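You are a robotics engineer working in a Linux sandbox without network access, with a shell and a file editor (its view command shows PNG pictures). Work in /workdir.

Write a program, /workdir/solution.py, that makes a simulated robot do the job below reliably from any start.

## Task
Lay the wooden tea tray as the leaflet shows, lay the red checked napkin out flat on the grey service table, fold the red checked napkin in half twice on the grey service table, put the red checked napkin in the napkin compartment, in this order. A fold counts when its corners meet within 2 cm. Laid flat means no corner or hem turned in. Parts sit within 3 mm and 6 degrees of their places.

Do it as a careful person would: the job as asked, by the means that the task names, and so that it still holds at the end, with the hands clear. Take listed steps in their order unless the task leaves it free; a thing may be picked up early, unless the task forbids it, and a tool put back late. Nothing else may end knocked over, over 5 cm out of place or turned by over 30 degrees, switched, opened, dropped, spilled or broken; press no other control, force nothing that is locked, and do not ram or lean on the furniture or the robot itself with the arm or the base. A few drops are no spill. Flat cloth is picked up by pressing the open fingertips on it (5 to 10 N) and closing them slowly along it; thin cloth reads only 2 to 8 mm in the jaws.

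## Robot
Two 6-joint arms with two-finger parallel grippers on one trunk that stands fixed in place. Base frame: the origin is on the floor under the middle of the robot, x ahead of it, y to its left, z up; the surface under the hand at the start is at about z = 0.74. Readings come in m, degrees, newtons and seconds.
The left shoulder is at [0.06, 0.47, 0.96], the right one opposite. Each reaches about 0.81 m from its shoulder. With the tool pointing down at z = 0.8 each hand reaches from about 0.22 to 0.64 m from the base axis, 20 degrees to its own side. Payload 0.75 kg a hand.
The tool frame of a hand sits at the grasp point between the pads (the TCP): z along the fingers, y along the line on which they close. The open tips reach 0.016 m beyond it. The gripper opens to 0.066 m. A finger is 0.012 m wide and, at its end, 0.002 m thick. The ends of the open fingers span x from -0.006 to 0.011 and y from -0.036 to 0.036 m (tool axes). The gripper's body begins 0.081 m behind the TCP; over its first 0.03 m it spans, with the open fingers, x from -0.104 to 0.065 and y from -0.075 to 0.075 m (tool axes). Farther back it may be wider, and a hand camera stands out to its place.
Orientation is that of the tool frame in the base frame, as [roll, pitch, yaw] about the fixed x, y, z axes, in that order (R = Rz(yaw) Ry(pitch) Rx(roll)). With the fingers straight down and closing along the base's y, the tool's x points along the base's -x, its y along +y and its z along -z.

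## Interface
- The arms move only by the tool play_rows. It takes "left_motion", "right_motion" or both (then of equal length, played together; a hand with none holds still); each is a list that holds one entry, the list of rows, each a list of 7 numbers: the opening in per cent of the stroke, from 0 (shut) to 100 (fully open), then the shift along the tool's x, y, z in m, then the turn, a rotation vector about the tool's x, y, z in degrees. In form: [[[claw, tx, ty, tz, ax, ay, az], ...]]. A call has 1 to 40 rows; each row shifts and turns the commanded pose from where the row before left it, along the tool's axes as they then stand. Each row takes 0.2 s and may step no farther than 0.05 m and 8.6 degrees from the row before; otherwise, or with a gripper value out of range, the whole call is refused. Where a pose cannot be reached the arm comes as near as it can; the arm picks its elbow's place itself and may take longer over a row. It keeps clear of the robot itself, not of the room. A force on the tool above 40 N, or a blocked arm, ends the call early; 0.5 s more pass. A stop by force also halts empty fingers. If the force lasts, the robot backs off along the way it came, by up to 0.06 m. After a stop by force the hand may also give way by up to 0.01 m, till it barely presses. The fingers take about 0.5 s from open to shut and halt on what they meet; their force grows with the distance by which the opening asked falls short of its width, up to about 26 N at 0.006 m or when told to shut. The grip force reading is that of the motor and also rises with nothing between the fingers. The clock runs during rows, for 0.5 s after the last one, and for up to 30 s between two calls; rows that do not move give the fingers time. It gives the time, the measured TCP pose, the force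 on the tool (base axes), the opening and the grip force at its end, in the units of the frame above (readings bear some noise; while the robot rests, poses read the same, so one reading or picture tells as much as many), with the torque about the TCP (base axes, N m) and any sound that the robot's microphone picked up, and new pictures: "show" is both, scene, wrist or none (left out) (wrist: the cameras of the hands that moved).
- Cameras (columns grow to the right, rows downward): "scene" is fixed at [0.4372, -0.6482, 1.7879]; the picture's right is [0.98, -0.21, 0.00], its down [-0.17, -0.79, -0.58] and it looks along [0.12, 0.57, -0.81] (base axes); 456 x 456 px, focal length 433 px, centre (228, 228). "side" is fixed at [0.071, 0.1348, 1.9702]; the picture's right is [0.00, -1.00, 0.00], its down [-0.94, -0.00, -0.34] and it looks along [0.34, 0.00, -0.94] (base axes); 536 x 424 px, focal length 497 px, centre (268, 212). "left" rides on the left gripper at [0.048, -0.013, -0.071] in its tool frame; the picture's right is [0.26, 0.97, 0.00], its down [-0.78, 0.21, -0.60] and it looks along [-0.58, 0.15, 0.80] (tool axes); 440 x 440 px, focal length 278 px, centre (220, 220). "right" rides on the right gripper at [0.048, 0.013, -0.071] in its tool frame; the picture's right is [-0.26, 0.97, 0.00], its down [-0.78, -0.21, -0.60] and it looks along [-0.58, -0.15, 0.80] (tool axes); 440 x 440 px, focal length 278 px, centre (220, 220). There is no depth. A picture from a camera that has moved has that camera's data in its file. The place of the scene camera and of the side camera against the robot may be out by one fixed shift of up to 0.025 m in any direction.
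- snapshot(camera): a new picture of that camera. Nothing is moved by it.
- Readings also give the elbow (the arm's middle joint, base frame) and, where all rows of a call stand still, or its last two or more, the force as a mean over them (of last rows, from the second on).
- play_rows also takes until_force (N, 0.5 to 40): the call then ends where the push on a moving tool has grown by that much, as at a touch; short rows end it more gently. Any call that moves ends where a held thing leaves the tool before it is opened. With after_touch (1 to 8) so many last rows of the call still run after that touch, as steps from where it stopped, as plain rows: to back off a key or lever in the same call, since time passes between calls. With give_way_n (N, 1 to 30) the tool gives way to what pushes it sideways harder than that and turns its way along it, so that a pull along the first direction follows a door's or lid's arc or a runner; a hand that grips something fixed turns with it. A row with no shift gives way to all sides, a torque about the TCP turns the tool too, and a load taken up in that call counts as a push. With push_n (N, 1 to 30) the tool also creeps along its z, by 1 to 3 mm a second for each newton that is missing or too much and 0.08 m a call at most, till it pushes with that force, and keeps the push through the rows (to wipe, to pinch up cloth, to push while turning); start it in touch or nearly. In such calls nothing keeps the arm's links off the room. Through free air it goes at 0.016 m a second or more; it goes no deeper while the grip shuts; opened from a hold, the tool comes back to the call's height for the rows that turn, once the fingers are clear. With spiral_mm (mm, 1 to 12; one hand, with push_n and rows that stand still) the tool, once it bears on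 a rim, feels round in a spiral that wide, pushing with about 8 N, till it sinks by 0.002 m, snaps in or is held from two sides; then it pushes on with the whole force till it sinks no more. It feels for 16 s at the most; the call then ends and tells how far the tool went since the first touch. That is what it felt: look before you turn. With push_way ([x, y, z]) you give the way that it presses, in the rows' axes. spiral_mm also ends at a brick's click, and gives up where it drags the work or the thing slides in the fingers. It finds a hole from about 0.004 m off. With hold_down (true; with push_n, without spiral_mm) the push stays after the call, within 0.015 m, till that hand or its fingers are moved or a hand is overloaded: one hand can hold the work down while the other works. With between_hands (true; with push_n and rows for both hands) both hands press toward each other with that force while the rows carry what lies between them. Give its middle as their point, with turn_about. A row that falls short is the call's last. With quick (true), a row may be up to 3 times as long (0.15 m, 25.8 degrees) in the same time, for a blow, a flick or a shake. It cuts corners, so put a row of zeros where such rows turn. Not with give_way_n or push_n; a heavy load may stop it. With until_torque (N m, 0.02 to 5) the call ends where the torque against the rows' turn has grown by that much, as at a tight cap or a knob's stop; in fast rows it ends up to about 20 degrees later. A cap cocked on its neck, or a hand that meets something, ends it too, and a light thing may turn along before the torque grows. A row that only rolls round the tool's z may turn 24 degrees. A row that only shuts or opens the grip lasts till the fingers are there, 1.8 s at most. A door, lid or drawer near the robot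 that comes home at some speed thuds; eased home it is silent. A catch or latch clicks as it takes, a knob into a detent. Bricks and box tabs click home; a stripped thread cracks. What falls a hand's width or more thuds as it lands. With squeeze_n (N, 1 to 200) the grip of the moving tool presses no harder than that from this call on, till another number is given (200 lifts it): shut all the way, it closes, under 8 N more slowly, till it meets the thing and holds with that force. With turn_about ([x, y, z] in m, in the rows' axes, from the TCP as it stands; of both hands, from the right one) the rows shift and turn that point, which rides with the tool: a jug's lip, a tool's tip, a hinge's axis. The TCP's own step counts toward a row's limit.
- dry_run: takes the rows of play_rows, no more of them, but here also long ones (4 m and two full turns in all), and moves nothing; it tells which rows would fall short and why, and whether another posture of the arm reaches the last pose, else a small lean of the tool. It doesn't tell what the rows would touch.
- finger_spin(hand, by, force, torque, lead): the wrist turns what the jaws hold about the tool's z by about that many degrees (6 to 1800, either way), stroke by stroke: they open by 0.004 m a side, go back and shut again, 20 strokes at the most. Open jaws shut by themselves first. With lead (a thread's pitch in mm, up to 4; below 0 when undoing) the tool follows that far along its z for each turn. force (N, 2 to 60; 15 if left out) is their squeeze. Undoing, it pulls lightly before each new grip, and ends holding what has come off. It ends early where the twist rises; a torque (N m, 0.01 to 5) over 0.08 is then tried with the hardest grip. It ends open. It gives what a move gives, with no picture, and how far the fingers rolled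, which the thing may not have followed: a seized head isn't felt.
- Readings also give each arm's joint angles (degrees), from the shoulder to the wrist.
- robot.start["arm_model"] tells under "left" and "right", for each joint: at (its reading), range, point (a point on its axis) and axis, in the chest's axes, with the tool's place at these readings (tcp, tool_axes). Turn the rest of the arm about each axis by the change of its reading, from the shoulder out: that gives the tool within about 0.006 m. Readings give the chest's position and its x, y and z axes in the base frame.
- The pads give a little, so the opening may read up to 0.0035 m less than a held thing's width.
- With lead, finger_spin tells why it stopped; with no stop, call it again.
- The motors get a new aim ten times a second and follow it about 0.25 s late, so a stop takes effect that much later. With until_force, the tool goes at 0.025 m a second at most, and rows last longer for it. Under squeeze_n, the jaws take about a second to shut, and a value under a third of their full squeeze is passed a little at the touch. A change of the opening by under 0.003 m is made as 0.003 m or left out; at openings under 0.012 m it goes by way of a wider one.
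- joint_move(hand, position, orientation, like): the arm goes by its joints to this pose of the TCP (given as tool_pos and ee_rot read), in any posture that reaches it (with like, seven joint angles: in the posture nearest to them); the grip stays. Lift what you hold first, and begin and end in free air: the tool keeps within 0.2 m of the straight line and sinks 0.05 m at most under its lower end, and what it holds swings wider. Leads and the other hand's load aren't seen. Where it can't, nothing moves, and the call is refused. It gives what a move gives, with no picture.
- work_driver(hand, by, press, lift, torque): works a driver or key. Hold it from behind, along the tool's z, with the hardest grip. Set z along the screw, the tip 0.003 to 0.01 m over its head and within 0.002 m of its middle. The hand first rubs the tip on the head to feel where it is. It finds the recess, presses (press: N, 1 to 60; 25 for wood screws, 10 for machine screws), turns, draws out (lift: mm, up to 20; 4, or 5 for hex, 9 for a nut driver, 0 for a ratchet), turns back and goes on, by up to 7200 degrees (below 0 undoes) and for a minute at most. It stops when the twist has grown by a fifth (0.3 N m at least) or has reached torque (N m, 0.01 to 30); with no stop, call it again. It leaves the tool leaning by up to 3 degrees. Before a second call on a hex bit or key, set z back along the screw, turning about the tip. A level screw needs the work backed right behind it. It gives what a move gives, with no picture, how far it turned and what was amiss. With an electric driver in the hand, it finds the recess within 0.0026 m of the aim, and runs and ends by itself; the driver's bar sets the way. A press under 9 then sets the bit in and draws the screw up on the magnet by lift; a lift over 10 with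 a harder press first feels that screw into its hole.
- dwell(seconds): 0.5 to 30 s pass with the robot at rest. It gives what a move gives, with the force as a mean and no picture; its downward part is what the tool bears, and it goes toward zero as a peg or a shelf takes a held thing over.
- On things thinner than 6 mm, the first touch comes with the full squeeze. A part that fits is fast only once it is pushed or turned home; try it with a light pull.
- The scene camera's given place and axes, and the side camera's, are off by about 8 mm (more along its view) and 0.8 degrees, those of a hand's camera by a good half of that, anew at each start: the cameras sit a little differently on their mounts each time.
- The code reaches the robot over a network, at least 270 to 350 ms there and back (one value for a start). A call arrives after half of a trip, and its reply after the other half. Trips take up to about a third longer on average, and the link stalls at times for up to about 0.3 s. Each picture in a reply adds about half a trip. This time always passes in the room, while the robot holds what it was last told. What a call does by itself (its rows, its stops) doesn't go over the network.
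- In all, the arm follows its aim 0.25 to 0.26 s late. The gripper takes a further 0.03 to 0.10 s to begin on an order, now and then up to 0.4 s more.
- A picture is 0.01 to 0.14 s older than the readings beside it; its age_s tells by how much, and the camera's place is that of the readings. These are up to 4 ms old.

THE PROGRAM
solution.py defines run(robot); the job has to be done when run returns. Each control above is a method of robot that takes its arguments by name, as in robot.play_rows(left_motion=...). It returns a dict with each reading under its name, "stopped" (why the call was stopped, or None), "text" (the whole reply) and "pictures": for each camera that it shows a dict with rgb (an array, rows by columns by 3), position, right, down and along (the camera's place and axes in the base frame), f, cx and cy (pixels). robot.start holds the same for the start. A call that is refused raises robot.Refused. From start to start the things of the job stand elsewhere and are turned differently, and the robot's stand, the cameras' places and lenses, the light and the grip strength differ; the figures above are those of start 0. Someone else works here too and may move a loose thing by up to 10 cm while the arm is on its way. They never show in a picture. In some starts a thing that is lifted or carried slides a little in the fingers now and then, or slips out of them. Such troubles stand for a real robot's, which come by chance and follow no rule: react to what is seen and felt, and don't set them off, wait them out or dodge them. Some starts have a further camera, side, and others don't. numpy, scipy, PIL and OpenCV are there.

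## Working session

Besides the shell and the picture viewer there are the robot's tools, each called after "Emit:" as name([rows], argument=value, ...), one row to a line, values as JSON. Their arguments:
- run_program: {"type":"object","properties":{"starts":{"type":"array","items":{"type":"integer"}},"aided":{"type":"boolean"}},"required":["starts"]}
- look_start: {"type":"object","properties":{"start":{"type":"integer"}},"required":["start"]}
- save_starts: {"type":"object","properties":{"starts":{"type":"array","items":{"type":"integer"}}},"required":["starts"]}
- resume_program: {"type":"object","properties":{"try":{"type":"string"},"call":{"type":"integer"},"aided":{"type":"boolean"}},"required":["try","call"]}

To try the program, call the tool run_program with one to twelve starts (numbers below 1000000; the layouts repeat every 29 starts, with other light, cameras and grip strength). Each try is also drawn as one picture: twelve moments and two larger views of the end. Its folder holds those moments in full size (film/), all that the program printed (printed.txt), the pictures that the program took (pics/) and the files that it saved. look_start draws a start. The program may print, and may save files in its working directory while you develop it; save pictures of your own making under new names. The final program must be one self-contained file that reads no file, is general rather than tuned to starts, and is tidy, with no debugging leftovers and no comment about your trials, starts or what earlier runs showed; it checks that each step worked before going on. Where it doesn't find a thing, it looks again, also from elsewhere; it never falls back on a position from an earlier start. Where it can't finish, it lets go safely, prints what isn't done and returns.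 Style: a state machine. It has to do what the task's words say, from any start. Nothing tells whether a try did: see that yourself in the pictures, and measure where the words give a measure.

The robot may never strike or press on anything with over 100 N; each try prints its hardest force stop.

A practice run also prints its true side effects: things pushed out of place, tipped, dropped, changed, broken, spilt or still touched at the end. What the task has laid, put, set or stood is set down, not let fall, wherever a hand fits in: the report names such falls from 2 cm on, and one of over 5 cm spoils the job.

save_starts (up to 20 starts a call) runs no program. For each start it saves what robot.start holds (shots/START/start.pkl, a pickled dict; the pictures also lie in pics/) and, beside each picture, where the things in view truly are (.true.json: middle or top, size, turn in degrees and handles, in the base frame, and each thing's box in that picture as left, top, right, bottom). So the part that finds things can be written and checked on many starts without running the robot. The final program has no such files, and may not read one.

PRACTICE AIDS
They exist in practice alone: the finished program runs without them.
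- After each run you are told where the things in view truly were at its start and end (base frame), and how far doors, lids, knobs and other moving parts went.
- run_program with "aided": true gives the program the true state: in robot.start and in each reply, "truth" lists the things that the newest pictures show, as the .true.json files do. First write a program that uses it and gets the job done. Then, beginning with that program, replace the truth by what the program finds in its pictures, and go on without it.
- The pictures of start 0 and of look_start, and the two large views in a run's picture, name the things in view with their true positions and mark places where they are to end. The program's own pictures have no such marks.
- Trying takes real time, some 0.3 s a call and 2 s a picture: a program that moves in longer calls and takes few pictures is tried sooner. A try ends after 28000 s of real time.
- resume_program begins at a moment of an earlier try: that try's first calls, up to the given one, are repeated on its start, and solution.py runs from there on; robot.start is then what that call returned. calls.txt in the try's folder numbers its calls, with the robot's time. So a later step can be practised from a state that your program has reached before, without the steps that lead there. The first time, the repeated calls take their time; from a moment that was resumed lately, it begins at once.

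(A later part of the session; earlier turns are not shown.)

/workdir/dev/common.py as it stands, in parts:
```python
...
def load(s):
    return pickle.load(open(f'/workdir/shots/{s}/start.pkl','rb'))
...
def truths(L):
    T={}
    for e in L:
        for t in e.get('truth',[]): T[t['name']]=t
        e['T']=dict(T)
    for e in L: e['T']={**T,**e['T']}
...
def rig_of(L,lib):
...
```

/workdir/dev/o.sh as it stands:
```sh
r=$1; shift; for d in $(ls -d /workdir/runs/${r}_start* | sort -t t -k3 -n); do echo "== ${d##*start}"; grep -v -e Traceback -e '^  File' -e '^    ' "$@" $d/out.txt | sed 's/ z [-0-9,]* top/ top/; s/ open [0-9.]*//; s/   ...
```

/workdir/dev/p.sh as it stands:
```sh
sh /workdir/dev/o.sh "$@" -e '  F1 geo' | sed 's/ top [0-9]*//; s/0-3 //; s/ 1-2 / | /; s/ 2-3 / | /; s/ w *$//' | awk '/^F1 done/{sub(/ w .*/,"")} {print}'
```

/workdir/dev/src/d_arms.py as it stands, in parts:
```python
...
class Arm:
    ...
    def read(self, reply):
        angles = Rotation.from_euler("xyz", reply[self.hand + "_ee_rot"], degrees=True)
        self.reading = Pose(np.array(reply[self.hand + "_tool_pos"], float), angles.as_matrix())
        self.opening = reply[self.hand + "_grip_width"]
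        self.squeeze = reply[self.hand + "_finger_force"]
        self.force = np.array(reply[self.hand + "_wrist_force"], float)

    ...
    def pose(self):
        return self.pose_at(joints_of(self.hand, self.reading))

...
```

Emit:
run_program(starts=[8,9,15,17,21,25,37,38,44,46,50,54], aided=true)

```text
start 8: the program ran to its end; ended at 173 s after 69 calls; force stops 0; side effects: none; picture: runs/030_start8/film.png
truly, at the start (base frame, m): small steel teapot middle [0.56, 0.443, 0.78], turned 32.0 degrees; tea infuser middle [0.292, 0.388, 0.764], turned -69.0 degrees; teapot lid middle [0.387, 0.442, 0.755], turned -68.0 degrees; clay cup middle [0.42, 0.318, 0.771], turned -158.0 degrees; red checked napkin middle [0.433, 0.08, 0.741], its own corners [[0.254, 0.235, 0.741], [0.279, -0.087, 0.741], [0.601, -0.069, 0.744], [0.576, 0.253, 0.741]], 100% lying open; grey service table top [0.52, 0.04, 0.74], turned -90.0 degrees; napkin compartment top [0.319, -0.305, 0.746], turned -90.0 degrees; wooden tea tray middle [0.388, -0.305, 0.753], turned -90.0 degrees
truly, at the end (base frame, m): small steel teapot middle [0.56, 0.443, 0.78], turned 32.0 degrees; tea infuser middle [0.292, 0.388, 0.764], turned -69.0 degrees; teapot lid middle [0.387, 0.442, 0.755], turned -68.0 degrees; clay cup middle [0.42, 0.318, 0.771], turned -158.0 degrees; red checked napkin middle [0.383, 0.074, 0.745], its own corners [[0.464, -0.009, 0.741], [0.469, 0.006, 0.742], [0.47, 0.022, 0.743], [0.469, 0.01, 0.741]], 27% lying open; grey service table top [0.52, 0.04, 0.74], turned -90.0 degrees; napkin compartment top [0.319, -0.305, 0.746], turned -90.0 degrees; wooden tea tray middle [0.388, -0.305, 0.753], turned -90.0 degrees; tea tray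 leaflet middle [0.704, -0.167, 0.873], turned -83.0 degrees
F2 done   0-3 -5,-19  1-2 -1,-16  2-3 1,12    max 32 Z 1,2,3,1 top 22 w | real 734

start 9: the program ran to its end; ended at 183 s after 73 calls; force stops 0; side effects: none; picture: runs/030_start9/film.png
truly, at the start (base frame, m): small steel teapot middle [0.533, 0.534, 0.78], turned -125.0 degrees; tea infuser middle [0.425, 0.307, 0.764], turned 35.0 degrees; teapot lid middle [0.285, 0.337, 0.755], turned 0.0 degrees; clay cup middle [0.36, 0.516, 0.771], turned 153.0 degrees; red checked napkin middle [0.439, 0.065, 0.74], its own corners [[0.236, 0.186, 0.741], [0.317, -0.126, 0.741], [0.631, -0.052, 0.741], [0.55, 0.261, 0.741]], 100% lying open; grey service table top [0.57, 0.09, 0.74], turned -90.0 degrees; napkin compartment top [0.369, -0.255, 0.746], turned -90.0 degrees; wooden tea tray middle [0.438, -0.255, 0.753], turned -90.0 degrees
truly, at the end (base frame, m): small steel teapot middle [0.533, 0.534, 0.78], turned -125.0 degrees; tea infuser middle [0.425, 0.307, 0.764], turned 35.0 degrees; teapot lid middle [0.285, 0.337, 0.755], turned 0.0 degrees; clay cup middle [0.36, 0.516, 0.771], turned 153.0 degrees; red checked napkin middle [0.428, 0.016, 0.751], its own corners [[0.434, -0.021, 0.753], [0.441, -0.061, 0.753], [0.447, -0.096, 0.741], [0.438, -0.087, 0.741]], 26% lying open; grey service table top [0.57, 0.09, 0.74], turned -90.0 degrees; napkin compartment top [0.369, -0.255, 0.746], turned -90.0 degrees; wooden tea tray middle [0.438, -0.255, 0.753], turned -90.0 degrees; tea tray leaflet middle [0.774, -0.092, 0.873], turned -92.0 degrees
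F2 done   0-3 -4,66   1-2 -6,35   2-3 9,-9    max 77 Z 13,13,1,1 top 34 w | real 699

start 15: the program ran to its end; ended at 194 s after 81 calls; force stops 0; side effects: none; picture: runs/030_start15/film.png
truly, at the start (base frame, m): small steel teapot middle [0.591, 0.38, 0.78], turned -140.0 degrees; tea infuser middle [0.345, 0.328, 0.764], turned -103.0 degrees; teapot lid middle [0.457, 0.404, 0.755], turned -177.0 degrees; clay cup middle [0.439, 0.546, 0.771], turned 44.0 degrees; red checked napkin middle [0.467, 0.069, 0.74], its own corners [[0.267, 0.196, 0.741], [0.339, -0.119, 0.741], [0.655, -0.053, 0.746], [0.583, 0.262, 0.741]], 100% lying open; grey service table top [0.57, 0.09, 0.74], turned -90.0 degrees; napkin compartment top [0.369, -0.255, 0.746], turned -90.0 degrees; wooden tea tray middle [0.438, -0.255, 0.753], turned -90.0 degrees
truly, at the end (base frame, m): small steel teapot middle [0.591, 0.38, 0.78], turned -140.0 degrees; tea infuser middle [0.345, 0.328, 0.764], turned -103.0 degrees; teapot lid middle [0.457, 0.404, 0.755], turned -177.0 degrees; clay cup middle [0.439, 0.546, 0.771], turned 44.0 degrees; red checked napkin middle [0.388, 0.104, 0.753], its own corners [[0.511, 0.117, 0.75], [0.494, 0.127, 0.746], [0.406, 0.035, 0.757], [0.463, 0.017, 0.741]], 25% lying open; grey service table top [0.57, 0.09, 0.74], turned -90.0 degrees; napkin compartment top [0.369, -0.255, 0.746], turned -90.0 degrees; wooden tea tray middle [0.438, -0.255, 0.753], turned -90.0 degrees; tea tray leaflet middle [0.745, -0.227, 0.873], turned -87.0 degrees
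F2 done   0-3 48,100  1-2 88,92   2-3 -57,18  max 133 Z 10,6,17,1 top 44 w | real 753

start 17: the program ran to its end; ended at 30 s after 12 calls; force stops 0; side effects: bt napkin is still touched; picture: runs/030_start17/film.png
truly, at the start (base frame, m): small steel teapot middle [0.604, 0.325, 0.78], turned -82.0 degrees; tea infuser middle [0.387, 0.353, 0.764], turned -89.0 degrees; teapot lid middle [0.368, 0.518, 0.755], turned 15.0 degrees; clay cup middle [0.497, 0.596, 0.771], turned 27.0 degrees; red checked napkin middle [0.412, 0.103, 0.74], its own corners [[0.209, 0.225, 0.74], [0.289, -0.088, 0.741], [0.604, -0.014, 0.741], [0.523, 0.299, 0.741]], 100% lying open; grey service table top [0.57, 0.09, 0.74], turned -90.0 degrees; napkin compartment top [0.369, -0.255, 0.746], turned -90.0 degrees; wooden tea tray middle [0.438, -0.255, 0.753], turned -90.0 degrees
truly, at the end (base frame, m): small steel teapot middle [0.604, 0.325, 0.78], turned -82.0 degrees; tea infuser middle [0.387, 0.353, 0.764], turned -89.0 degrees; teapot lid middle [0.368, 0.518, 0.755], turned 15.0 degrees; clay cup middle [0.497, 0.596, 0.771], turned 27.0 degrees; red checked napkin middle [0.406, 0.103, 0.748], its own corners [[0.224, 0.23, 0.741], [0.306, -0.083, 0.741], [0.576, -0.02, 0.741], [0.496, 0.294, 0.741]], 90% lying open; grey service table top [0.57, 0.09, 0.74], turned -90.0 degrees; napkin compartment top [0.369, -0.255, 0.746], turned -90.0 degrees; wooden tea tray middle [0.438, -0.255, 0.753], turned -90.0 degrees; tea tray leaflet middle [0.781, -0.093, 0.873], turned -87.0 degrees
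Traceback (most recent call last):
  File "/workdir/dev/harness.py", line 27, in run
    try: fn(r)
         ~~^^^
  File "solution.py", line 9, in run
    s.fold1(max(.44,s.edge+.18),.06,shift=shift)
    ~~~~~~~^^^^^^^^^^^^^^^^^^^^^^^^^^^^^^^^^^^^^
  File "/workdir/dev/xv.py", line 48, in fold1
    if min(rig[h].opening for h in HANDS)<.0007: raise Trouble('no pinch')
                                                 ^^^^^^^^^^^^^^^^^^^^^^^^^
lib.Trouble: no pinch
lib.Trouble: no pinch | real 65

start 21: the program ran to its end; ended at 172 s after 71 calls; force stops 0; side effects: none; picture: runs/030_start21/film.png
truly, at the start (base frame, m): small steel teapot middle [0.552, 0.508, 0.78], turned -7.0 degrees; tea infuser middle [0.471, 0.34, 0.764], turned 47.0 degrees; teapot lid middle [0.632, 0.29, 0.755], turned 68.0 degrees; clay cup middle [0.289, 0.48, 0.771], turned 123.0 degrees; red checked napkin middle [0.453, 0.127, 0.74], its own corners [[0.279, 0.287, 0.741], [0.294, -0.035, 0.741], [0.617, -0.027, 0.741], [0.602, 0.296, 0.741]], 100% lying open; grey service table top [0.57, 0.09, 0.74], turned -90.0 degrees; napkin compartment top [0.369, -0.255, 0.746], turned -90.0 degrees; wooden tea tray middle [0.438, -0.255, 0.753], turned -90.0 degrees
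truly, at the end (base frame, m): small steel teapot middle [0.552, 0.508, 0.78], turned -7.0 degrees; tea infuser middle [0.471, 0.34, 0.764], turned 47.0 degrees; teapot lid middle [0.632, 0.29, 0.755], turned 68.0 degrees; clay cup middle [0.289, 0.48, 0.771], turned 123.0 degrees; red checked napkin middle [0.398, 0.076, 0.745], its own corners [[0.468, -0.021, 0.741], [0.478, 0.007, 0.744], [0.475, 0.01, 0.742], [0.471, -0.007, 0.741]], 28% lying open; grey service table top [0.57, 0.09, 0.74], turned -90.0 degrees; napkin compartment top [0.369, -0.255, 0.746], turned -90.0 degrees; wooden tea tray middle [0.438, -0.255, 0.753], turned -90.0 degrees; tea tray leaflet middle [0.768, 0.002, 0.873], turned -86.0 degrees
F2 done   0-3 -3,-14  1-2 3,-3    2-3 4,17    max 32 Z 1,4,2,1 top 24 w | real 677

start 25: the program ran to its end; ended at 181 s after 72 calls; force stops 0; side effects: none; picture: runs/030_start25/film.png
truly, at the start (base frame, m): small steel teapot middle [0.621, 0.435, 0.78], turned 65.0 degrees; tea infuser middle [0.486, 0.322, 0.764], turned 172.0 degrees; teapot lid middle [0.316, 0.312, 0.755], turned 99.0 degrees; clay cup middle [0.493, 0.578, 0.771], turned -99.0 degrees; red checked napkin middle [0.468, 0.088, 0.74], its own corners [[0.337, 0.285, 0.741], [0.276, -0.033, 0.741], [0.592, -0.1, 0.741], [0.653, 0.217, 0.741]], 100% lying open; grey service table top [0.57, 0.09, 0.74], turned -90.0 degrees; napkin compartment top [0.369, -0.255, 0.746], turned -90.0 degrees; wooden tea tray middle [0.438, -0.255, 0.753], turned -90.0 degrees
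truly, at the end (base frame, m): small steel teapot middle [0.621, 0.435, 0.78], turned 65.0 degrees; tea infuser middle [0.486, 0.322, 0.764], turned 172.0 degrees; teapot lid middle [0.316, 0.312, 0.755], turned 99.0 degrees; clay cup middle [0.493, 0.578, 0.771], turned -99.0 degrees; red checked napkin middle [0.384, 0.09, 0.755], its own corners [[0.467, 0.079, 0.741], [0.442, 0.035, 0.744], [0.48, 0.043, 0.741], [0.482, 0.022, 0.741]], 23% lying open; grey service table top [0.57, 0.09, 0.74], turned -90.0 degrees; napkin compartment top [0.369, -0.255, 0.746], turned -90.0 degrees; wooden tea tray middle [0.438, -0.255, 0.753], turned -90.0 degrees; tea tray leaflet middle [0.766, -0.18, 0.873], turned -101.0 degrees
F2 done   0-3 -15,57  1-2 -38,-8  2-3 -2,21   max 59 Z 1,4,1,1 top 58 w | real 685

start 37: the program ran to its end; ended at 163 s after 71 calls; force stops 0; side effects: none; picture: runs/030_start37/film.png
truly, at the start (base frame, m): small steel teapot middle [0.56, 0.443, 0.78], turned 32.0 degrees; tea infuser middle [0.292, 0.388, 0.764], turned -69.0 degrees; teapot lid middle [0.387, 0.442, 0.755], turned -68.0 degrees; clay cup middle [0.42, 0.318, 0.771], turned -158.0 degrees; red checked napkin middle [0.433, 0.08, 0.741], its own corners [[0.254, 0.235, 0.741], [0.279, -0.087, 0.741], [0.601, -0.069, 0.744], [0.576, 0.253, 0.741]], 100% lying open; grey service table top [0.52, 0.04, 0.74], turned -90.0 degrees; napkin compartment top [0.319, -0.305, 0.746], turned -90.0 degrees; wooden tea tray middle [0.388, -0.305, 0.753], turned -90.0 degrees
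truly, at the end (base frame, m): small steel teapot middle [0.56, 0.443, 0.78], turned 32.0 degrees; tea infuser middle [0.292, 0.388, 0.764], turned -69.0 degrees; teapot lid middle [0.387, 0.442, 0.755], turned -68.0 degrees; clay cup middle [0.42, 0.318, 0.771], turned -158.0 degrees; red checked napkin middle [0.394, 0.08, 0.748], its own corners [[0.446, -0.011, 0.741], [0.454, 0.002, 0.744], [0.46, -0.002, 0.741], [0.454, -0.005, 0.741]], 25% lying open; grey service table top [0.52, 0.04, 0.74], turned -90.0 degrees; napkin compartment top [0.319, -0.305, 0.746], turned -90.0 degrees; wooden tea tray middle [0.388, -0.305, 0.753], turned -90.0 degrees; tea tray leaflet middle [0.704, -0.167, 0.873], turned -83.0 degrees
F2 done   0-3 -8,-6   1-2 -6,4    2-3 6,3     max 17 Z 1,4,1,1 top 52 w | real 608

start 38: the program ran to its end; ended at 173 s after 70 calls; force stops 0; side effects: none; picture: runs/030_start38/film.png
truly, at the start (base frame, m): small steel teapot middle [0.533, 0.534, 0.78], turned -125.0 degrees; tea infuser middle [0.425, 0.307, 0.764], turned 35.0 degrees; teapot lid middle [0.285, 0.337, 0.755], turned 0.0 degrees; clay cup middle [0.36, 0.516, 0.771], turned 153.0 degrees; red checked napkin middle [0.439, 0.065, 0.74], its own corners [[0.236, 0.186, 0.741], [0.317, -0.126, 0.741], [0.631, -0.052, 0.741], [0.55, 0.261, 0.741]], 100% lying open; grey service table top [0.57, 0.09, 0.74], turned -90.0 degrees; napkin compartment top [0.369, -0.255, 0.746], turned -90.0 degrees; wooden tea tray middle [0.438, -0.255, 0.753], turned -90.0 degrees
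truly, at the end (base frame, m): small steel teapot middle [0.533, 0.534, 0.78], turned -125.0 degrees; tea infuser middle [0.425, 0.307, 0.764], turned 35.0 degrees; teapot lid middle [0.285, 0.337, 0.755], turned 0.0 degrees; clay cup middle [0.36, 0.516, 0.771], turned 153.0 degrees; red checked napkin middle [0.402, 0.076, 0.744], its own corners [[0.471, -0.013, 0.741], [0.474, 0.009, 0.744], [0.478, -0.003, 0.743], [0.476, -0.005, 0.741]], 27% lying open; grey service table top [0.57, 0.09, 0.74], turned -90.0 degrees; napkin compartment top [0.369, -0.255, 0.746], turned -90.0 degrees; wooden tea tray middle [0.438, -0.255, 0.753], turned -90.0 degrees; tea tray leaflet middle [0.774, -0.092, 0.873], turned -92.0 degrees
F2 done   0-3 -5,-8   1-2 -4,12   2-3 2,2     max 22 Z 1,4,3,1 top 22 w | real 665

start 44: the program ran to its end; ended at 181 s after 70 calls; force stops 0; side effects: none; picture: runs/030_start44/film.png
truly, at the start (base frame, m): small steel teapot middle [0.591, 0.38, 0.78], turned -140.0 degrees; tea infuser middle [0.345, 0.328, 0.764], turned -103.0 degrees; teapot lid middle [0.457, 0.404, 0.755], turned -177.0 degrees; clay cup middle [0.439, 0.546, 0.771], turned 44.0 degrees; red checked napkin middle [0.467, 0.069, 0.74], its own corners [[0.267, 0.196, 0.741], [0.339, -0.119, 0.741], [0.655, -0.053, 0.746], [0.583, 0.262, 0.741]], 100% lying open; grey service table top [0.57, 0.09, 0.74], turned -90.0 degrees; napkin compartment top [0.369, -0.255, 0.746], turned -90.0 degrees; wooden tea tray middle [0.438, -0.255, 0.753], turned -90.0 degrees
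truly, at the end (base frame, m): small steel teapot middle [0.591, 0.38, 0.78], turned -140.0 degrees; tea infuser middle [0.345, 0.328, 0.764], turned -103.0 degrees; teapot lid middle [0.457, 0.404, 0.755], turned -177.0 degrees; clay cup middle [0.439, 0.546, 0.771], turned 44.0 degrees; red checked napkin middle [0.388, 0.097, 0.751], its own corners [[0.506, 0.177, 0.741], [0.359, 0.0, 0.741], [0.478, 0.038, 0.742], [0.479, 0.019, 0.741]], 27% lying open; grey service table top [0.57, 0.09, 0.74], turned -90.0 degrees; napkin compartment top [0.369, -0.255, 0.746], turned -90.0 degrees; wooden tea tray middle [0.438, -0.255, 0.753], turned -90.0 degrees; tea tray leaflet middle [0.745, -0.227, 0.873], turned -87.0 degrees
F2 done   0-3 27,158  1-2 -119,-38 2-3 -1,19   max 230 Z 1,1,2,1 top 46 w | real 678

start 46: the program ran to its end; ended at 175 s after 69 calls; force stops 0; side effects: none; picture: runs/030_start46/film.png
truly, at the start (base frame, m): small steel teapot middle [0.604, 0.325, 0.78], turned -82.0 degrees; tea infuser middle [0.387, 0.353, 0.764], turned -89.0 degrees; teapot lid middle [0.368, 0.518, 0.755], turned 15.0 degrees; clay cup middle [0.497, 0.596, 0.771], turned 27.0 degrees; red checked napkin middle [0.412, 0.103, 0.74], its own corners [[0.209, 0.225, 0.74], [0.289, -0.088, 0.741], [0.604, -0.014, 0.741], [0.523, 0.299, 0.741]], 100% lying open; grey service table top [0.57, 0.09, 0.74], turned -90.0 degrees; napkin compartment top [0.369, -0.255, 0.746], turned -90.0 degrees; wooden tea tray middle [0.438, -0.255, 0.753], turned -90.0 degrees
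truly, at the end (base frame, m): small steel teapot middle [0.604, 0.325, 0.78], turned -82.0 degrees; tea infuser middle [0.387, 0.353, 0.764], turned -89.0 degrees; teapot lid middle [0.368, 0.518, 0.755], turned 15.0 degrees; clay cup middle [0.497, 0.596, 0.771], turned 27.0 degrees; red checked napkin middle [0.42, 0.126, 0.753], its own corners [[0.482, 0.106, 0.741], [0.512, 0.086, 0.765], [0.52, 0.156, 0.741], [0.516, 0.146, 0.742]], 27% lying open; grey service table top [0.57, 0.09, 0.74], turned -90.0 degrees; napkin compartment top [0.369, -0.255, 0.746], turned -90.0 degrees; wooden tea tray middle [0.438, -0.255, 0.753], turned -90.0 degrees; tea tray leaflet middle [0.781, -0.093, 0.873], turned -87.0 degrees
F2 done   0-3 -34,-40 1-2 -8,-70  2-3 4,10    max 74 Z 1,25,1,2 top 34 w | real 623

start 50: the program ran to its end; ended at 194 s after 77 calls; force stops 0; side effects: none; picture: runs/030_start50/film.png
truly, at the start (base frame, m): small steel teapot middle [0.552, 0.508, 0.78], turned -7.0 degrees; tea infuser middle [0.471, 0.34, 0.764], turned 47.0 degrees; teapot lid middle [0.632, 0.29, 0.755], turned 68.0 degrees; clay cup middle [0.289, 0.48, 0.771], turned 123.0 degrees; red checked napkin middle [0.453, 0.127, 0.74], its own corners [[0.279, 0.287, 0.741], [0.294, -0.035, 0.741], [0.617, -0.027, 0.741], [0.602, 0.296, 0.741]], 100% lying open; grey service table top [0.57, 0.09, 0.74], turned -90.0 degrees; napkin compartment top [0.369, -0.255, 0.746], turned -90.0 degrees; wooden tea tray middle [0.438, -0.255, 0.753], turned -90.0 degrees; tea tray leaflet middle [0.768, 0.002, 0.873], turned -86.0 degrees
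truly, at the end (base frame, m): small steel teapot middle [0.552, 0.508, 0.78], turned -7.0 degrees; tea infuser middle [0.471, 0.34, 0.764], turned 47.0 degrees; teapot lid middle [0.632, 0.29, 0.755], turned 68.0 degrees; clay cup middle [0.289, 0.48, 0.771], turned 123.0 degrees; red checked napkin middle [0.372, 0.09, 0.745], its own corners [[0.457, 0.023, 0.741], [0.467, 0.034, 0.742], [0.468, 0.027, 0.741], [0.456, 0.041, 0.741]], 26% lying open; grey service table top [0.57, 0.09, 0.74], turned -90.0 degrees; napkin compartment top [0.369, -0.255, 0.746], turned -90.0 degrees; wooden tea tray middle [0.438, -0.255, 0.753], turned -90.0 degrees; tea tray leaflet middle [0.768, 0.002, 0.873], turned -86.0 degrees
F2 done   0-3 1,-18   1-2 -1,7    2-3 12,-14  max 18 Z 1,2,1,1 top 32 w | real 792

start 54: the program ran to its end; ended at 179 s after 72 calls; force stops 0; side effects: none; picture: runs/030_start54/film.png
truly, at the start (base frame, m): small steel teapot middle [0.621, 0.435, 0.78], turned 65.0 degrees; tea infuser middle [0.486, 0.322, 0.764], turned 172.0 degrees; teapot lid middle [0.316, 0.312, 0.755], turned 99.0 degrees; clay cup middle [0.493, 0.578, 0.771], turned -99.0 degrees; red checked napkin middle [0.468, 0.088, 0.74], its own corners [[0.337, 0.285, 0.741], [0.276, -0.033, 0.741], [0.592, -0.1, 0.741], [0.653, 0.217, 0.741]], 100% lying open; grey service table top [0.57, 0.09, 0.74], turned -90.0 degrees; napkin compartment top [0.369, -0.255, 0.746], turned -90.0 degrees; wooden tea tray middle [0.438, -0.255, 0.753], turned -90.0 degrees
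truly, at the end (base frame, m): small steel teapot middle [0.621, 0.435, 0.78], turned 65.0 degrees; tea infuser middle [0.486, 0.322, 0.764], turned 172.0 degrees; teapot lid middle [0.316, 0.312, 0.755], turned 99.0 degrees; clay cup middle [0.493, 0.578, 0.771], turned -99.0 degrees; red checked napkin middle [0.399, 0.085, 0.744], its own corners [[0.478, 0.001, 0.741], [0.474, 0.031, 0.744], [0.482, 0.02, 0.743], [0.479, 0.0, 0.742]], 28% lying open; grey service table top [0.57, 0.09, 0.74], turned -90.0 degrees; napkin compartment top [0.369, -0.255, 0.746], turned -90.0 degrees; wooden tea tray middle [0.438, -0.255, 0.753], turned -90.0 degrees; tea tray leaflet middle [0.766, -0.18, 0.873], turned -101.0 degrees
F2 done   0-3 -1,1    1-2 -8,11   2-3 3,20    max 31 Z 1,4,3,2 top 30 w | real 677
```

```bash
cd /workdir/dev; sh p.sh 030 | sed 's/ Z [-0-9,]*//; s/max /m/' | awk '/^(base|tilt|Lroll|drift|lean)/{printf "%s %s|%s|%s w%s,%s ; ", substr($1,1,5),$2,$4,$6,$9,$10; next} /^F2 done/{print ""} {print}' | cut -c1-330
```

```text
== 8
far 0.004 shift (0.005, 0.001)
 bal l 0.14 -0.01 T -0.40 0.20 0.06 r -0.25 -0.37 T -0.20 0.34 0.01
 F1 land 1,-2 0,-2 w 23 23
F1 done -3,7 | -2,7
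 bal l 0.06 -0.04 T -0.28 0.34 0.10 r 0.46 0.42 T -0.30 0.23 -0.27
 F2 strip 16 land 0,0 seen 1,-1 along 1,-1 shut -1,-2 w 36 29 len 150
hang 1,7 | 13,-2 | 14,20 m33 w 18 27
base -2,0|1,-6|6,14 w18,26 ; base -12,-7|1,-9|-1,17 w18,26 ; tilt+ -3,-3|3,-4|-3,9 w18,26 ; tilt- -7,-11|0,-7|0,19 w17,26 ; Lroll -5,-4|-9,-6|2,14 w16,25 ;  ! relift 20 ["left hand n: row 1 (row 1: the arm would meet the robot's body; short by 0."]
drift -1,-8|11,-5|1,-2 w16,23 ; lean -5,-12|3,-14|-1,9 w16,23 ; base -5,-18|-1,-17|1,12 w16,23 ; 
F2 done -5,-19 | -1,-16 | 1,12 m32
== 9
far 0.011 shift (0.005, 0.001)
 bal l -0.33 -0.49 T -0.28 0.20 0.11 r 0.12 0.22 T -0.29 0.39 -0.01
 F1 land 0,0 0,1 w 20 24
F1 done -5,6 | 1,6
 bal l -0.36 -0.38 T -0.24 0.39 -0.08 r 0.62 0.57 T -0.38 0.22 -0.34
 F2 strip 16 land 2,2 seen 0,-2 along 0,2 shut -1,1 w 44 32 len 138
hang -16,-1 | 1,7 | 34,-16 m55 w 20 32
base -20,-32|-14,1|21,-37 w20,32 ; base -24,-35|-19,-2|15,-39 w24,32 ; tilt+ -5,-9|-14,2|9,-28 w24,20 ; tilt- -13,-17|-19,-2|8,-19 w20,20 ; Lroll -12,-5|-36,34|6,-2 w32,20 ;  ! relift 15 stopped in row 25 (left hand): the held thing left the tool; the commanded pose []
drift -30,-3|11,45|-5,-9 w8,20 ; lean -12,11|-2,37|-2,-14 w8,20 ; base -3,66|-6,35|10,-9 w8,20 ; 
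F2 done -4,66 | -6,35 | 9,-9 m77
== 15
far 0.016 shift (0.005, 0.001)
 bal l 0.24 0.10 T -0.39 0.17 -0.20 r 0.22 0.31 T -0.29 0.34 -0.13
 F1 land -1,0 -3,-1 w 13 19
F1 done -7,6 | -2,7
 bal l -0.29 -0.07 T -0.25 0.40 -0.20 r 0.44 0.46 T -0.44 0.16 -0.23
 F2 strip 16 land -2,3 seen -1,3 along -1,0 shut -3,1 w 38 35 len 136
hang -7,19 | -4,21 | 26,9 m38 w 16 26
base -17,1|0,24|3,-5 w16,26 ; base -13,-4|3,26|3,-2 w16,26 ; tilt+ -9,5|-5,18|3,1 w16,26 ; tilt- -9,-12|-5,17|3,9 w16,32 ; Lroll -75,20|-50,30|-78,4 w16,16 ; drift 19,27|64,64|-57,26 w16,16 ; lean 16,58|55,77|-51,33 w16,16 ; base 41,112|73,92|-50,22 w19,16 ; 
F2 done 48,100 | 88,92 | -57,18 m133
== 17
far 0.021 shift (0.005, 0.001)
 bal l 0.04 -0.07 T -0.34 0.28 -0.09 r -0.20 -0.23 T -0.27 0.37 -0.02
 F1 land 1,-2 3,0 w 0 22
lib.Trouble: no pinch
== 21
far 0.004 shift (0.003, 0.003)
 bal l 0.12 0.19 T -0.39 0.22 0.02 r -0.38 -0.46 T -0.30 0.37 0.08
 F1 land 0,1 -2,0 w 16 19
F1 done -4,7 | -2,6
 bal l -0.36 -0.35 T -0.30 0.35 0.00 r -0.96 -0.99 T -0.41 0.27 0.22
 F2 strip 15 land 1,1 seen 4,-2 along -1,0 shut 0,1 w 27 35 len 147
hang 0,-6 | 9,-9 | 18,19 m32 w 16 32
base -7,-6|0,-7|1,-1 w16,32 ; base -8,-11|0,-9|0,3 w16,32 ; tilt+ -4,1|-1,-11|1,11 w16,32 ; tilt- -4,-3|-1,-11|3,17 w16,38 ;  ! Lroll 17 stopped in row 8 (left hand): the arm was blocked (hand on the other arm); the c []
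Lroll -5,0|-11,-5|10,9 w19,19 ; drift -6,-16|9,-3|2,12 w14,19 ; lean -3,-12|3,-4|7,9 w14,19 ; base -3,-15|3,-4|3,17 w14,19 ; 
F2 done -3,-14 | 3,-3 | 4,17 m32
== 25
far 0.011 shift (0.003, 0.003)
 bal l 0.74 0.76 T -0.42 0.16 -0.31 r -0.08 -0.02 T -0.34 0.33 0.11
 F1 land 2,-1 1,-2 w 24 21
F1 done -5,7 | -1,8
 bal l -0.71 -0.51 T -0.29 0.34 -0.06 r -0.22 -0.16 T -0.40 0.25 -0.27
 F2 strip 15 land 1,3 seen 3,3 along 0,0 shut 1,2 w 18 30 len 140
hang -12,5 | -1,18 | 36,-14 m52 w 18 18
base 2,3|4,15|11,-26 w18,18 ; base 6,4|3,15|14,-21 w18,18 ; tilt+ 6,13|7,20|10,-29 w18,18 ; tilt- 7,1|4,17|16,-18 w18,18 ; Lroll -25,9|-153,49|-34,38 w18,18 ;  ! relift 16 ["left hand n: row 1 (row 1: the arm would meet the robot's body; short by 0."]
drift 26,79|-22,-15|12,42 w18,18 ; lean -1,82|-40,-6|-3,18 w18,18 ; base -19,58|-42,-9|-3,18 w18,18 ; 
F2 done -15,57 | -38,-8 | -2,21 m59
== 37
far 0.016 shift (0.003, 0.003)
 bal l 0.44 0.68 T -0.46 0.19 -0.24 r 0.05 0.13 T -0.22 0.30 -0.15
 F1 land -1,-2 -2,-3 w 13 19
F1 done -7,8 | -2,7
 bal l -0.37 -0.24 T -0.30 0.32 -0.06 r 0.44 0.28 T -0.40 0.16 -0.22
 F2 strip 16 land 0,0 seen -2,0 along -2,0 shut 0,0 w 26 48 len 135
hang 1,-6 | 1,11 | 25,-2 m30 w 16 22
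base -8,-15|-6,6|7,-3 w16,22 ; base -6,-13|-7,5|4,-7 w16,22 ; tilt+ -5,-9|-5,6|5,-7 w16,22 ; tilt- -3,-13|-10,2|8,0 w16,22 ;  ! Lroll 17 stopped in row 4 (left hand): the arm was blocked (hand on the other arm); the c []
Lroll -8,-6|-7,4|5,3 w16,22 ;  ! relift 17 stopped in row 2 (left hand): the arm was blocked (arm near the other arm); the ['left hand n: row 1 (row 1: the arm would meet the other
 ! drift 18 stopped in row 2 (left hand): the arm was blocked (arm near the other arm); the ['left hand n: row 2 (row 2: the arm would meet the other 
 ! drift 22 stopped in row 1 (left hand): the arm was blocked (arm near the other arm); the ['left hand n: row 1 (row 1: the arm would meet the other 
drift -8,-6|-7,4|5,3 w16,22 ;  ! relift 17 stopped in row 1 (left hand): the arm was blocked (arm near the other arm); the ['left hand n: row 1 (row 1: the arm would meet the other
 ! lean 41 stopped in row 1 (left hand): the arm was blocked (arm near the other arm); the []
 ! lean 35 stopped in row 1 (left hand): the arm was blocked (arm near the other arm); the ['left hand n: row 1 (row 1: the arm would meet the other a
lean -8,-6|-7,4|5,3 w16,22 ;  ! relift 17 stopped in row 1 (left hand): the arm was blocked (arm near the other arm); the ['left hand n: row 1 (row 1: the arm would meet the other
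 ! base 27 stopped in row 1 (left hand): the arm was blocked (arm near the other arm); the ['left hand n: row 1 (row 1: the arm would meet the other a
 ! base 22 stopped in row 1 (left hand): the arm was blocked (arm near the other arm); the ['left hand n: row 1 (row 1: the arm would meet the other a
base -8,-6|-7,4|5,3 w16,22 ;  ! base 39 stopped in row 1 (left hand): the arm was blocked (arm near the other arm); the []

F2 done -8,-6 | -6,4 | 6,3 m17
== 38
far 0.021 shift (0.003, 0.003)
 bal l -0.12 -0.08 T -0.25 0.19 -0.03 r 0.04 -0.00 T -0.22 0.37 -0.03
 F1 land 0,0 -1,-1 w 13 19
F1 done -7,5 | -2,6
 bal l -0.61 -0.58 T -0.28 0.39 0.08 r 0.51 0.47 T -0.43 0.08 -0.32
 F2 strip 14 land 0,1 seen -2,-2 along 0,0 shut 0,0 w 43 48 len 131
hang -7,-3 | 19,7 | 6,6 m36 w 17 22
base -7,-10|-3,5|2,-7 w17,22 ; base -3,-7|-7,7|3,-2 w17,22 ; tilt+ -3,-4|-7,7|4,-2 w17,22 ; tilt- -4,-10|-9,6|4,-1 w17,22 ;  ! Lroll 19 stopped in row 3 (left hand): the arm was blocked (hand on the other arm); the c []
Lroll -5,-6|-4,7|8,0 w17,24 ; drift -10,-17|-5,8|3,3 w17,23 ; lean -5,5|-6,9|3,-1 w17,23 ; base -4,-9|-5,12|3,2 w17,23 ; 
F2 done -5,-8 | -4,12 | 2,2 m22
== 44
far 0.004 shift (0, 0)
 bal l -0.01 -0.09 T -0.46 0.17 -0.17 r 0.38 0.24 T -0.26 0.37 -0.03
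 F1 land 0,-1 0,-1 w 21 22
F1 done -5,6 | -2,5
 bal l 0.31 0.26 T -0.25 0.35 -0.27 r 0.40 0.17 T -0.33 0.26 -0.11
 F2 strip 16 land -1,2 seen 1,-1 along 1,0 shut -4,1 w 18 37 len 141
hang 3,-10 | 0,12 | 33,-1 m37 w 18 33
base -15,-28|-3,10|4,-15 w18,33 ; base -11,-31|-5,8|4,-9 w18,33 ; tilt+ -12,-14|-2,11|-1,1 w18,32 ; tilt- -29,-27|-8,5|2,6 w18,32 ; Lroll -86,-12|-120,-27|-69,36 w18,16 ; drift 7,119|-101,-48|-13,36 w18,16 ; lean 5,152|-101,-57|-10,30 w18,16 ; base 23,156|-117,-40|-3,17 w18,16 ; 
F2 done 27,158 | -119,-38 | -1,19 m230
== 46
far 0.011 shift (0, 0)
 bal l 0.14 0.05 T -0.35 0.13 -0.03 r -0.34 -0.25 T -0.20 0.38 0.09
 F1 land 2,0 0,-1 w 22 19
F1 done -4,7 | -3,6
 bal l -0.28 -0.35 T -0.27 0.31 0.15 r -0.55 -0.59 T -0.37 0.22 -0.00
 F2 strip 15 land 2,3 seen 1,0 along 0,2 shut 1,2 w 17 50 len 138
hang 1,-9 | 6,-10 | 12,12 m24 w 16 43
base -12,-23|-4,-13|3,0 w16,43 ; base -13,-24|-5,-14|1,5 w16,42 ; tilt+ -7,-16|-5,-13|3,-2 w16,42 ; tilt- -18,-32|-5,-12|4,8 w16,42 ;  ! Lroll 15 stopped in row 33 (right hand): the held thing left the tool; the commanded pose []
Lroll -21,-11|-15,-2|5,-1 w17,0 ; drift -17,-59|-11,-28|5,1 w16,0 ; lean -2,-23|17,-20|8,-7 w17,0 ; base -33,-42|-9,-71|3,11 w17,0 ; 
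F2 done -34,-40 | -8,-70 | 4,10 m74
== 50
far 0.016 shift (0, 0)
 bal l -0.11 -0.07 T -0.46 0.15 -0.17 r -0.17 -0.25 T -0.25 0.28 -0.07
 F1 land -1,-1 -3,-2 w 22 22
F1 done -5,7 | -4,6
 bal l -0.11 -0.27 T -0.28 0.33 0.30 r -0.87 -0.99 T -0.41 0.25 0.23
 F2 strip 14 land 1,1 seen 0,-1 along 0,0 shut 1,2 w 18 40 len 135
hang -1,-1 | 8,-5 | 12,8 m23 w 16 36
base -4,-11|-4,-1|14,12 w16,20 ; base -4,-13|-5,-2|12,12 w18,20 ; tilt+ -3,-6|-3,0|11,14 w16,20 ; tilt- -7,-12|-4,0|10,15 w18,20 ; Lroll -9,-4|-24,0|9,1 w16,18 ; drift -7,-19|3,10|9,-17 w16,20 ; lean -2,-16|0,8|10,-21 w16,18 ; base -2,-18|0,8|11,-20 w18,18 ; 
F2 done 1,-18 | -1,7 | 12,-14 m18
== 54
far 0.021 shift (0, 0)
 bal l 0.12 0.25 T -0.44 0.15 -0.29 r -0.14 -0.08 T -0.26 0.41 -0.14
 F1 land -3,0 0,0 -2,1 w 21 23
F1 done -6,6 | -2,6
 bal l 0.04 0.07 T -0.26 0.29 -0.03 r 0.28 0.37 T -0.35 0.24 -0.38
 F2 strip 15 land 1,3 seen -3,-3 along 0,3 shut -1,1 w 26 26 len 126
hang -27,-5 | 8,7 | 14,40 m73 w 18 26
base -4,-3|-4,3|-3,15 w18,26 ; base -5,-3|-2,2|-3,21 w18,26 ; tilt+ -1,-2|0,1|-6,19 w18,26 ; tilt- -3,-7|-1,1|-5,22 w18,26 ;  ! Lroll 15 stopped in row 10 (left hand): the arm was blocked (hand on the other arm); the []
Lroll -4,-3|1,5|6,26 w18,26 ; drift -4,-2|-6,11|1,24 w18,26 ; lean -2,4|-2,14|0,24 w18,26 ; base -1,1|-8,11|2,20 w18,26 ; 
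F2 done -1,1 | -8,11 | 3,20 m31
```

```bash
cd /workdir/dev; cat > t_abs.py <<'E'
import sys,lib,glob,re
from common import *
rows=[]
for r in sys.argv[1:]:
  for d in sorted(glob.glob(f'/workdir/runs/{r}_start*')):
    L=pickle.load(open(d+'/log.pkl','rb')); first=[dict(e,pictures={c:dict(p,rgb=cv2.imdecode(p['png'],1)) for c,p in e['pictures'].items()}) for e in L[:1]]
    rig=rig_of(first+L[1:],vars(lib)); truths(L)
    es=[i for i,e in enumerate(L) if e['tag'] in('F2','F2!','base') and e['call']=='play_rows' and e['right_grip_width']<.01 and e['right_tool_pos'][2]<.785]
    if not es: continue
    i=es[0]; e=L[i]; P=[]
    for h in lib.HANDS: a=rig[h]; a.read(e); P.append(a.pose(lib.TIP))
    N=next(t for x in L[i:] for t in x.get('truth',[]) if 'napkin' in t['name'] and 'own_corners' in t); C=np.array(N['own_corners'])-P[1]
    if np.ptp(C[:,1])>.07: continue
    rows.append([*(C[[0,3,2,1],1]*1e3),*(C[[0,3,2,1],0]*1e3),(P[0]-P[1])[1]*1e3,e['left_grip_width']*1e4,e['right_grip_width']*1e4,d[-11:]])
rows.sort(key=lambda r:r[2]-r[1])
for r in rows: print('u %4.0f %4.0f %4.0f %4.0f  v %3.0f %3.0f %3.0f %3.0f len %3.0f w %2.0f %2.0f %s'%tuple(r))
A=np.array([r[:8] for r in rows]); print(A.mean(0).round(),A.std(0).round(1)); print(np.corrcoef(A[:,:4].T).round(2))
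E
python3 t_abs.py 028 029 030
```

```text
u   33   49  -20  -21  v 152 167 110 109 len 125 w 16 24 028_start21
u   11   27  -10    1  v 126 137 144 138 len 139 w 73 25 029_start17
u   -1   31   -6   -5  v 108 128 149 135 len 132 w 20 32 /030_start9
u   11   21  -11  -21  v 138 142 149 134 len 134 w 16 30 029_start44
u    4   12  -20  -18  v 134 140 144 141 len 130 w 21 29 029_start54
u   19   35    7    3  v 139 143 150 144 len 142 w 27 42 029_start25
u   14   23   -5  -10  v 141 146 151 145 len 140 w 22 32 029_start15
u   27   24   -2   13  v 139 137 148 152 len 137 w 18 18 030_start25
u   -1   15   -7   -4  v 135 144 147 143 len 124 w 30 33 028_start44
u   -3   17   -5   -8  v 132 140 147 135 len 133 w 24 22 029_start38
u    5   15   -4   -8  v 140 143 151 139 len 130 w 16 32 /028_start9
u    1   10   -8   -6  v 142 133 150 143 len 145 w 64 34 /029_start8
u   -7    9   -6   -7  v 136 141 141 142 len 139 w 26 26 028_start37
u  -12   16    1   11  v 129 144 148 145 len 134 w 18 33 030_start44
u  -12    3   -9   -4  v 128 137 141 136 len 142 w 17 25 028_start17
u   17   28   16   16  v 133 138 146 145 len 138 w 18 23 028_start54
u    6   20    9    5  v 139 140 147 145 len 134 w 16 32 028_start38
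u   -9    1   -6   -1  v 138 145 147 144 len 123 w 17 22 030_start38
u   -3   10    4    2  v 141 147 151 144 len 128 w 20 40 /028_start8
u   -2   14    9    2  v 133 139 142 142 len 140 w 16 35 029_start21
u    8    6    1   25  v 129 146 149 149 len 131 w 16 26 030_start15
u   -8    4    0    2  v 141 148 150 146 len 138 w 24 32 /029_start9
u    2   11    7   -1  v 134 135 143 140 len 141 w 16 32 028_start50
u  -16   -1   -4    2  v 131 139 146 140 len 132 w 16 22 030_start37
u    1   16   14    3  v 135 145 147 143 len 140 w 16 38 029_start37
u   -4    2    1   -6  v 132 139 140 140 len 148 w 16 32 030_start21
u  -16    7    7   -6  v 127 140 142 138 len 134 w 16 43 030_start46
u  -27   -5    1   -3  v 132 138 144 141 len 131 w 17 18 028_start46
u  -14    4   13    5  v 140 149 150 148 len 137 w 16 38 028_start15
u  -22  -11    1   -0  v 124 128 142 138 len 132 w 16 20 030_start50
u  -13   10   24   26  v 109 130 127 145 len 139 w 16 19 029_start46
u   -7   -7    7    1  v 138 140 146 147 len 145 w 18 26 /030_start8
u    6    9   24   27  v 139 143 140 136 len 120 w 18 26 030_start54
[ -0.  13.   1.   0. 134. 141. 144. 141.] [13.1 12.4 10.4 11.4  8.5  6.9  7.6  7. ]
[[ 1.    0.82 -0.21 -0.08]
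 [ 0.82  1.   -0.22 -0.18]
 [-0.21 -0.22  1.    0.76]
 [-0.08 -0.18  0.76  1.  ]]
```

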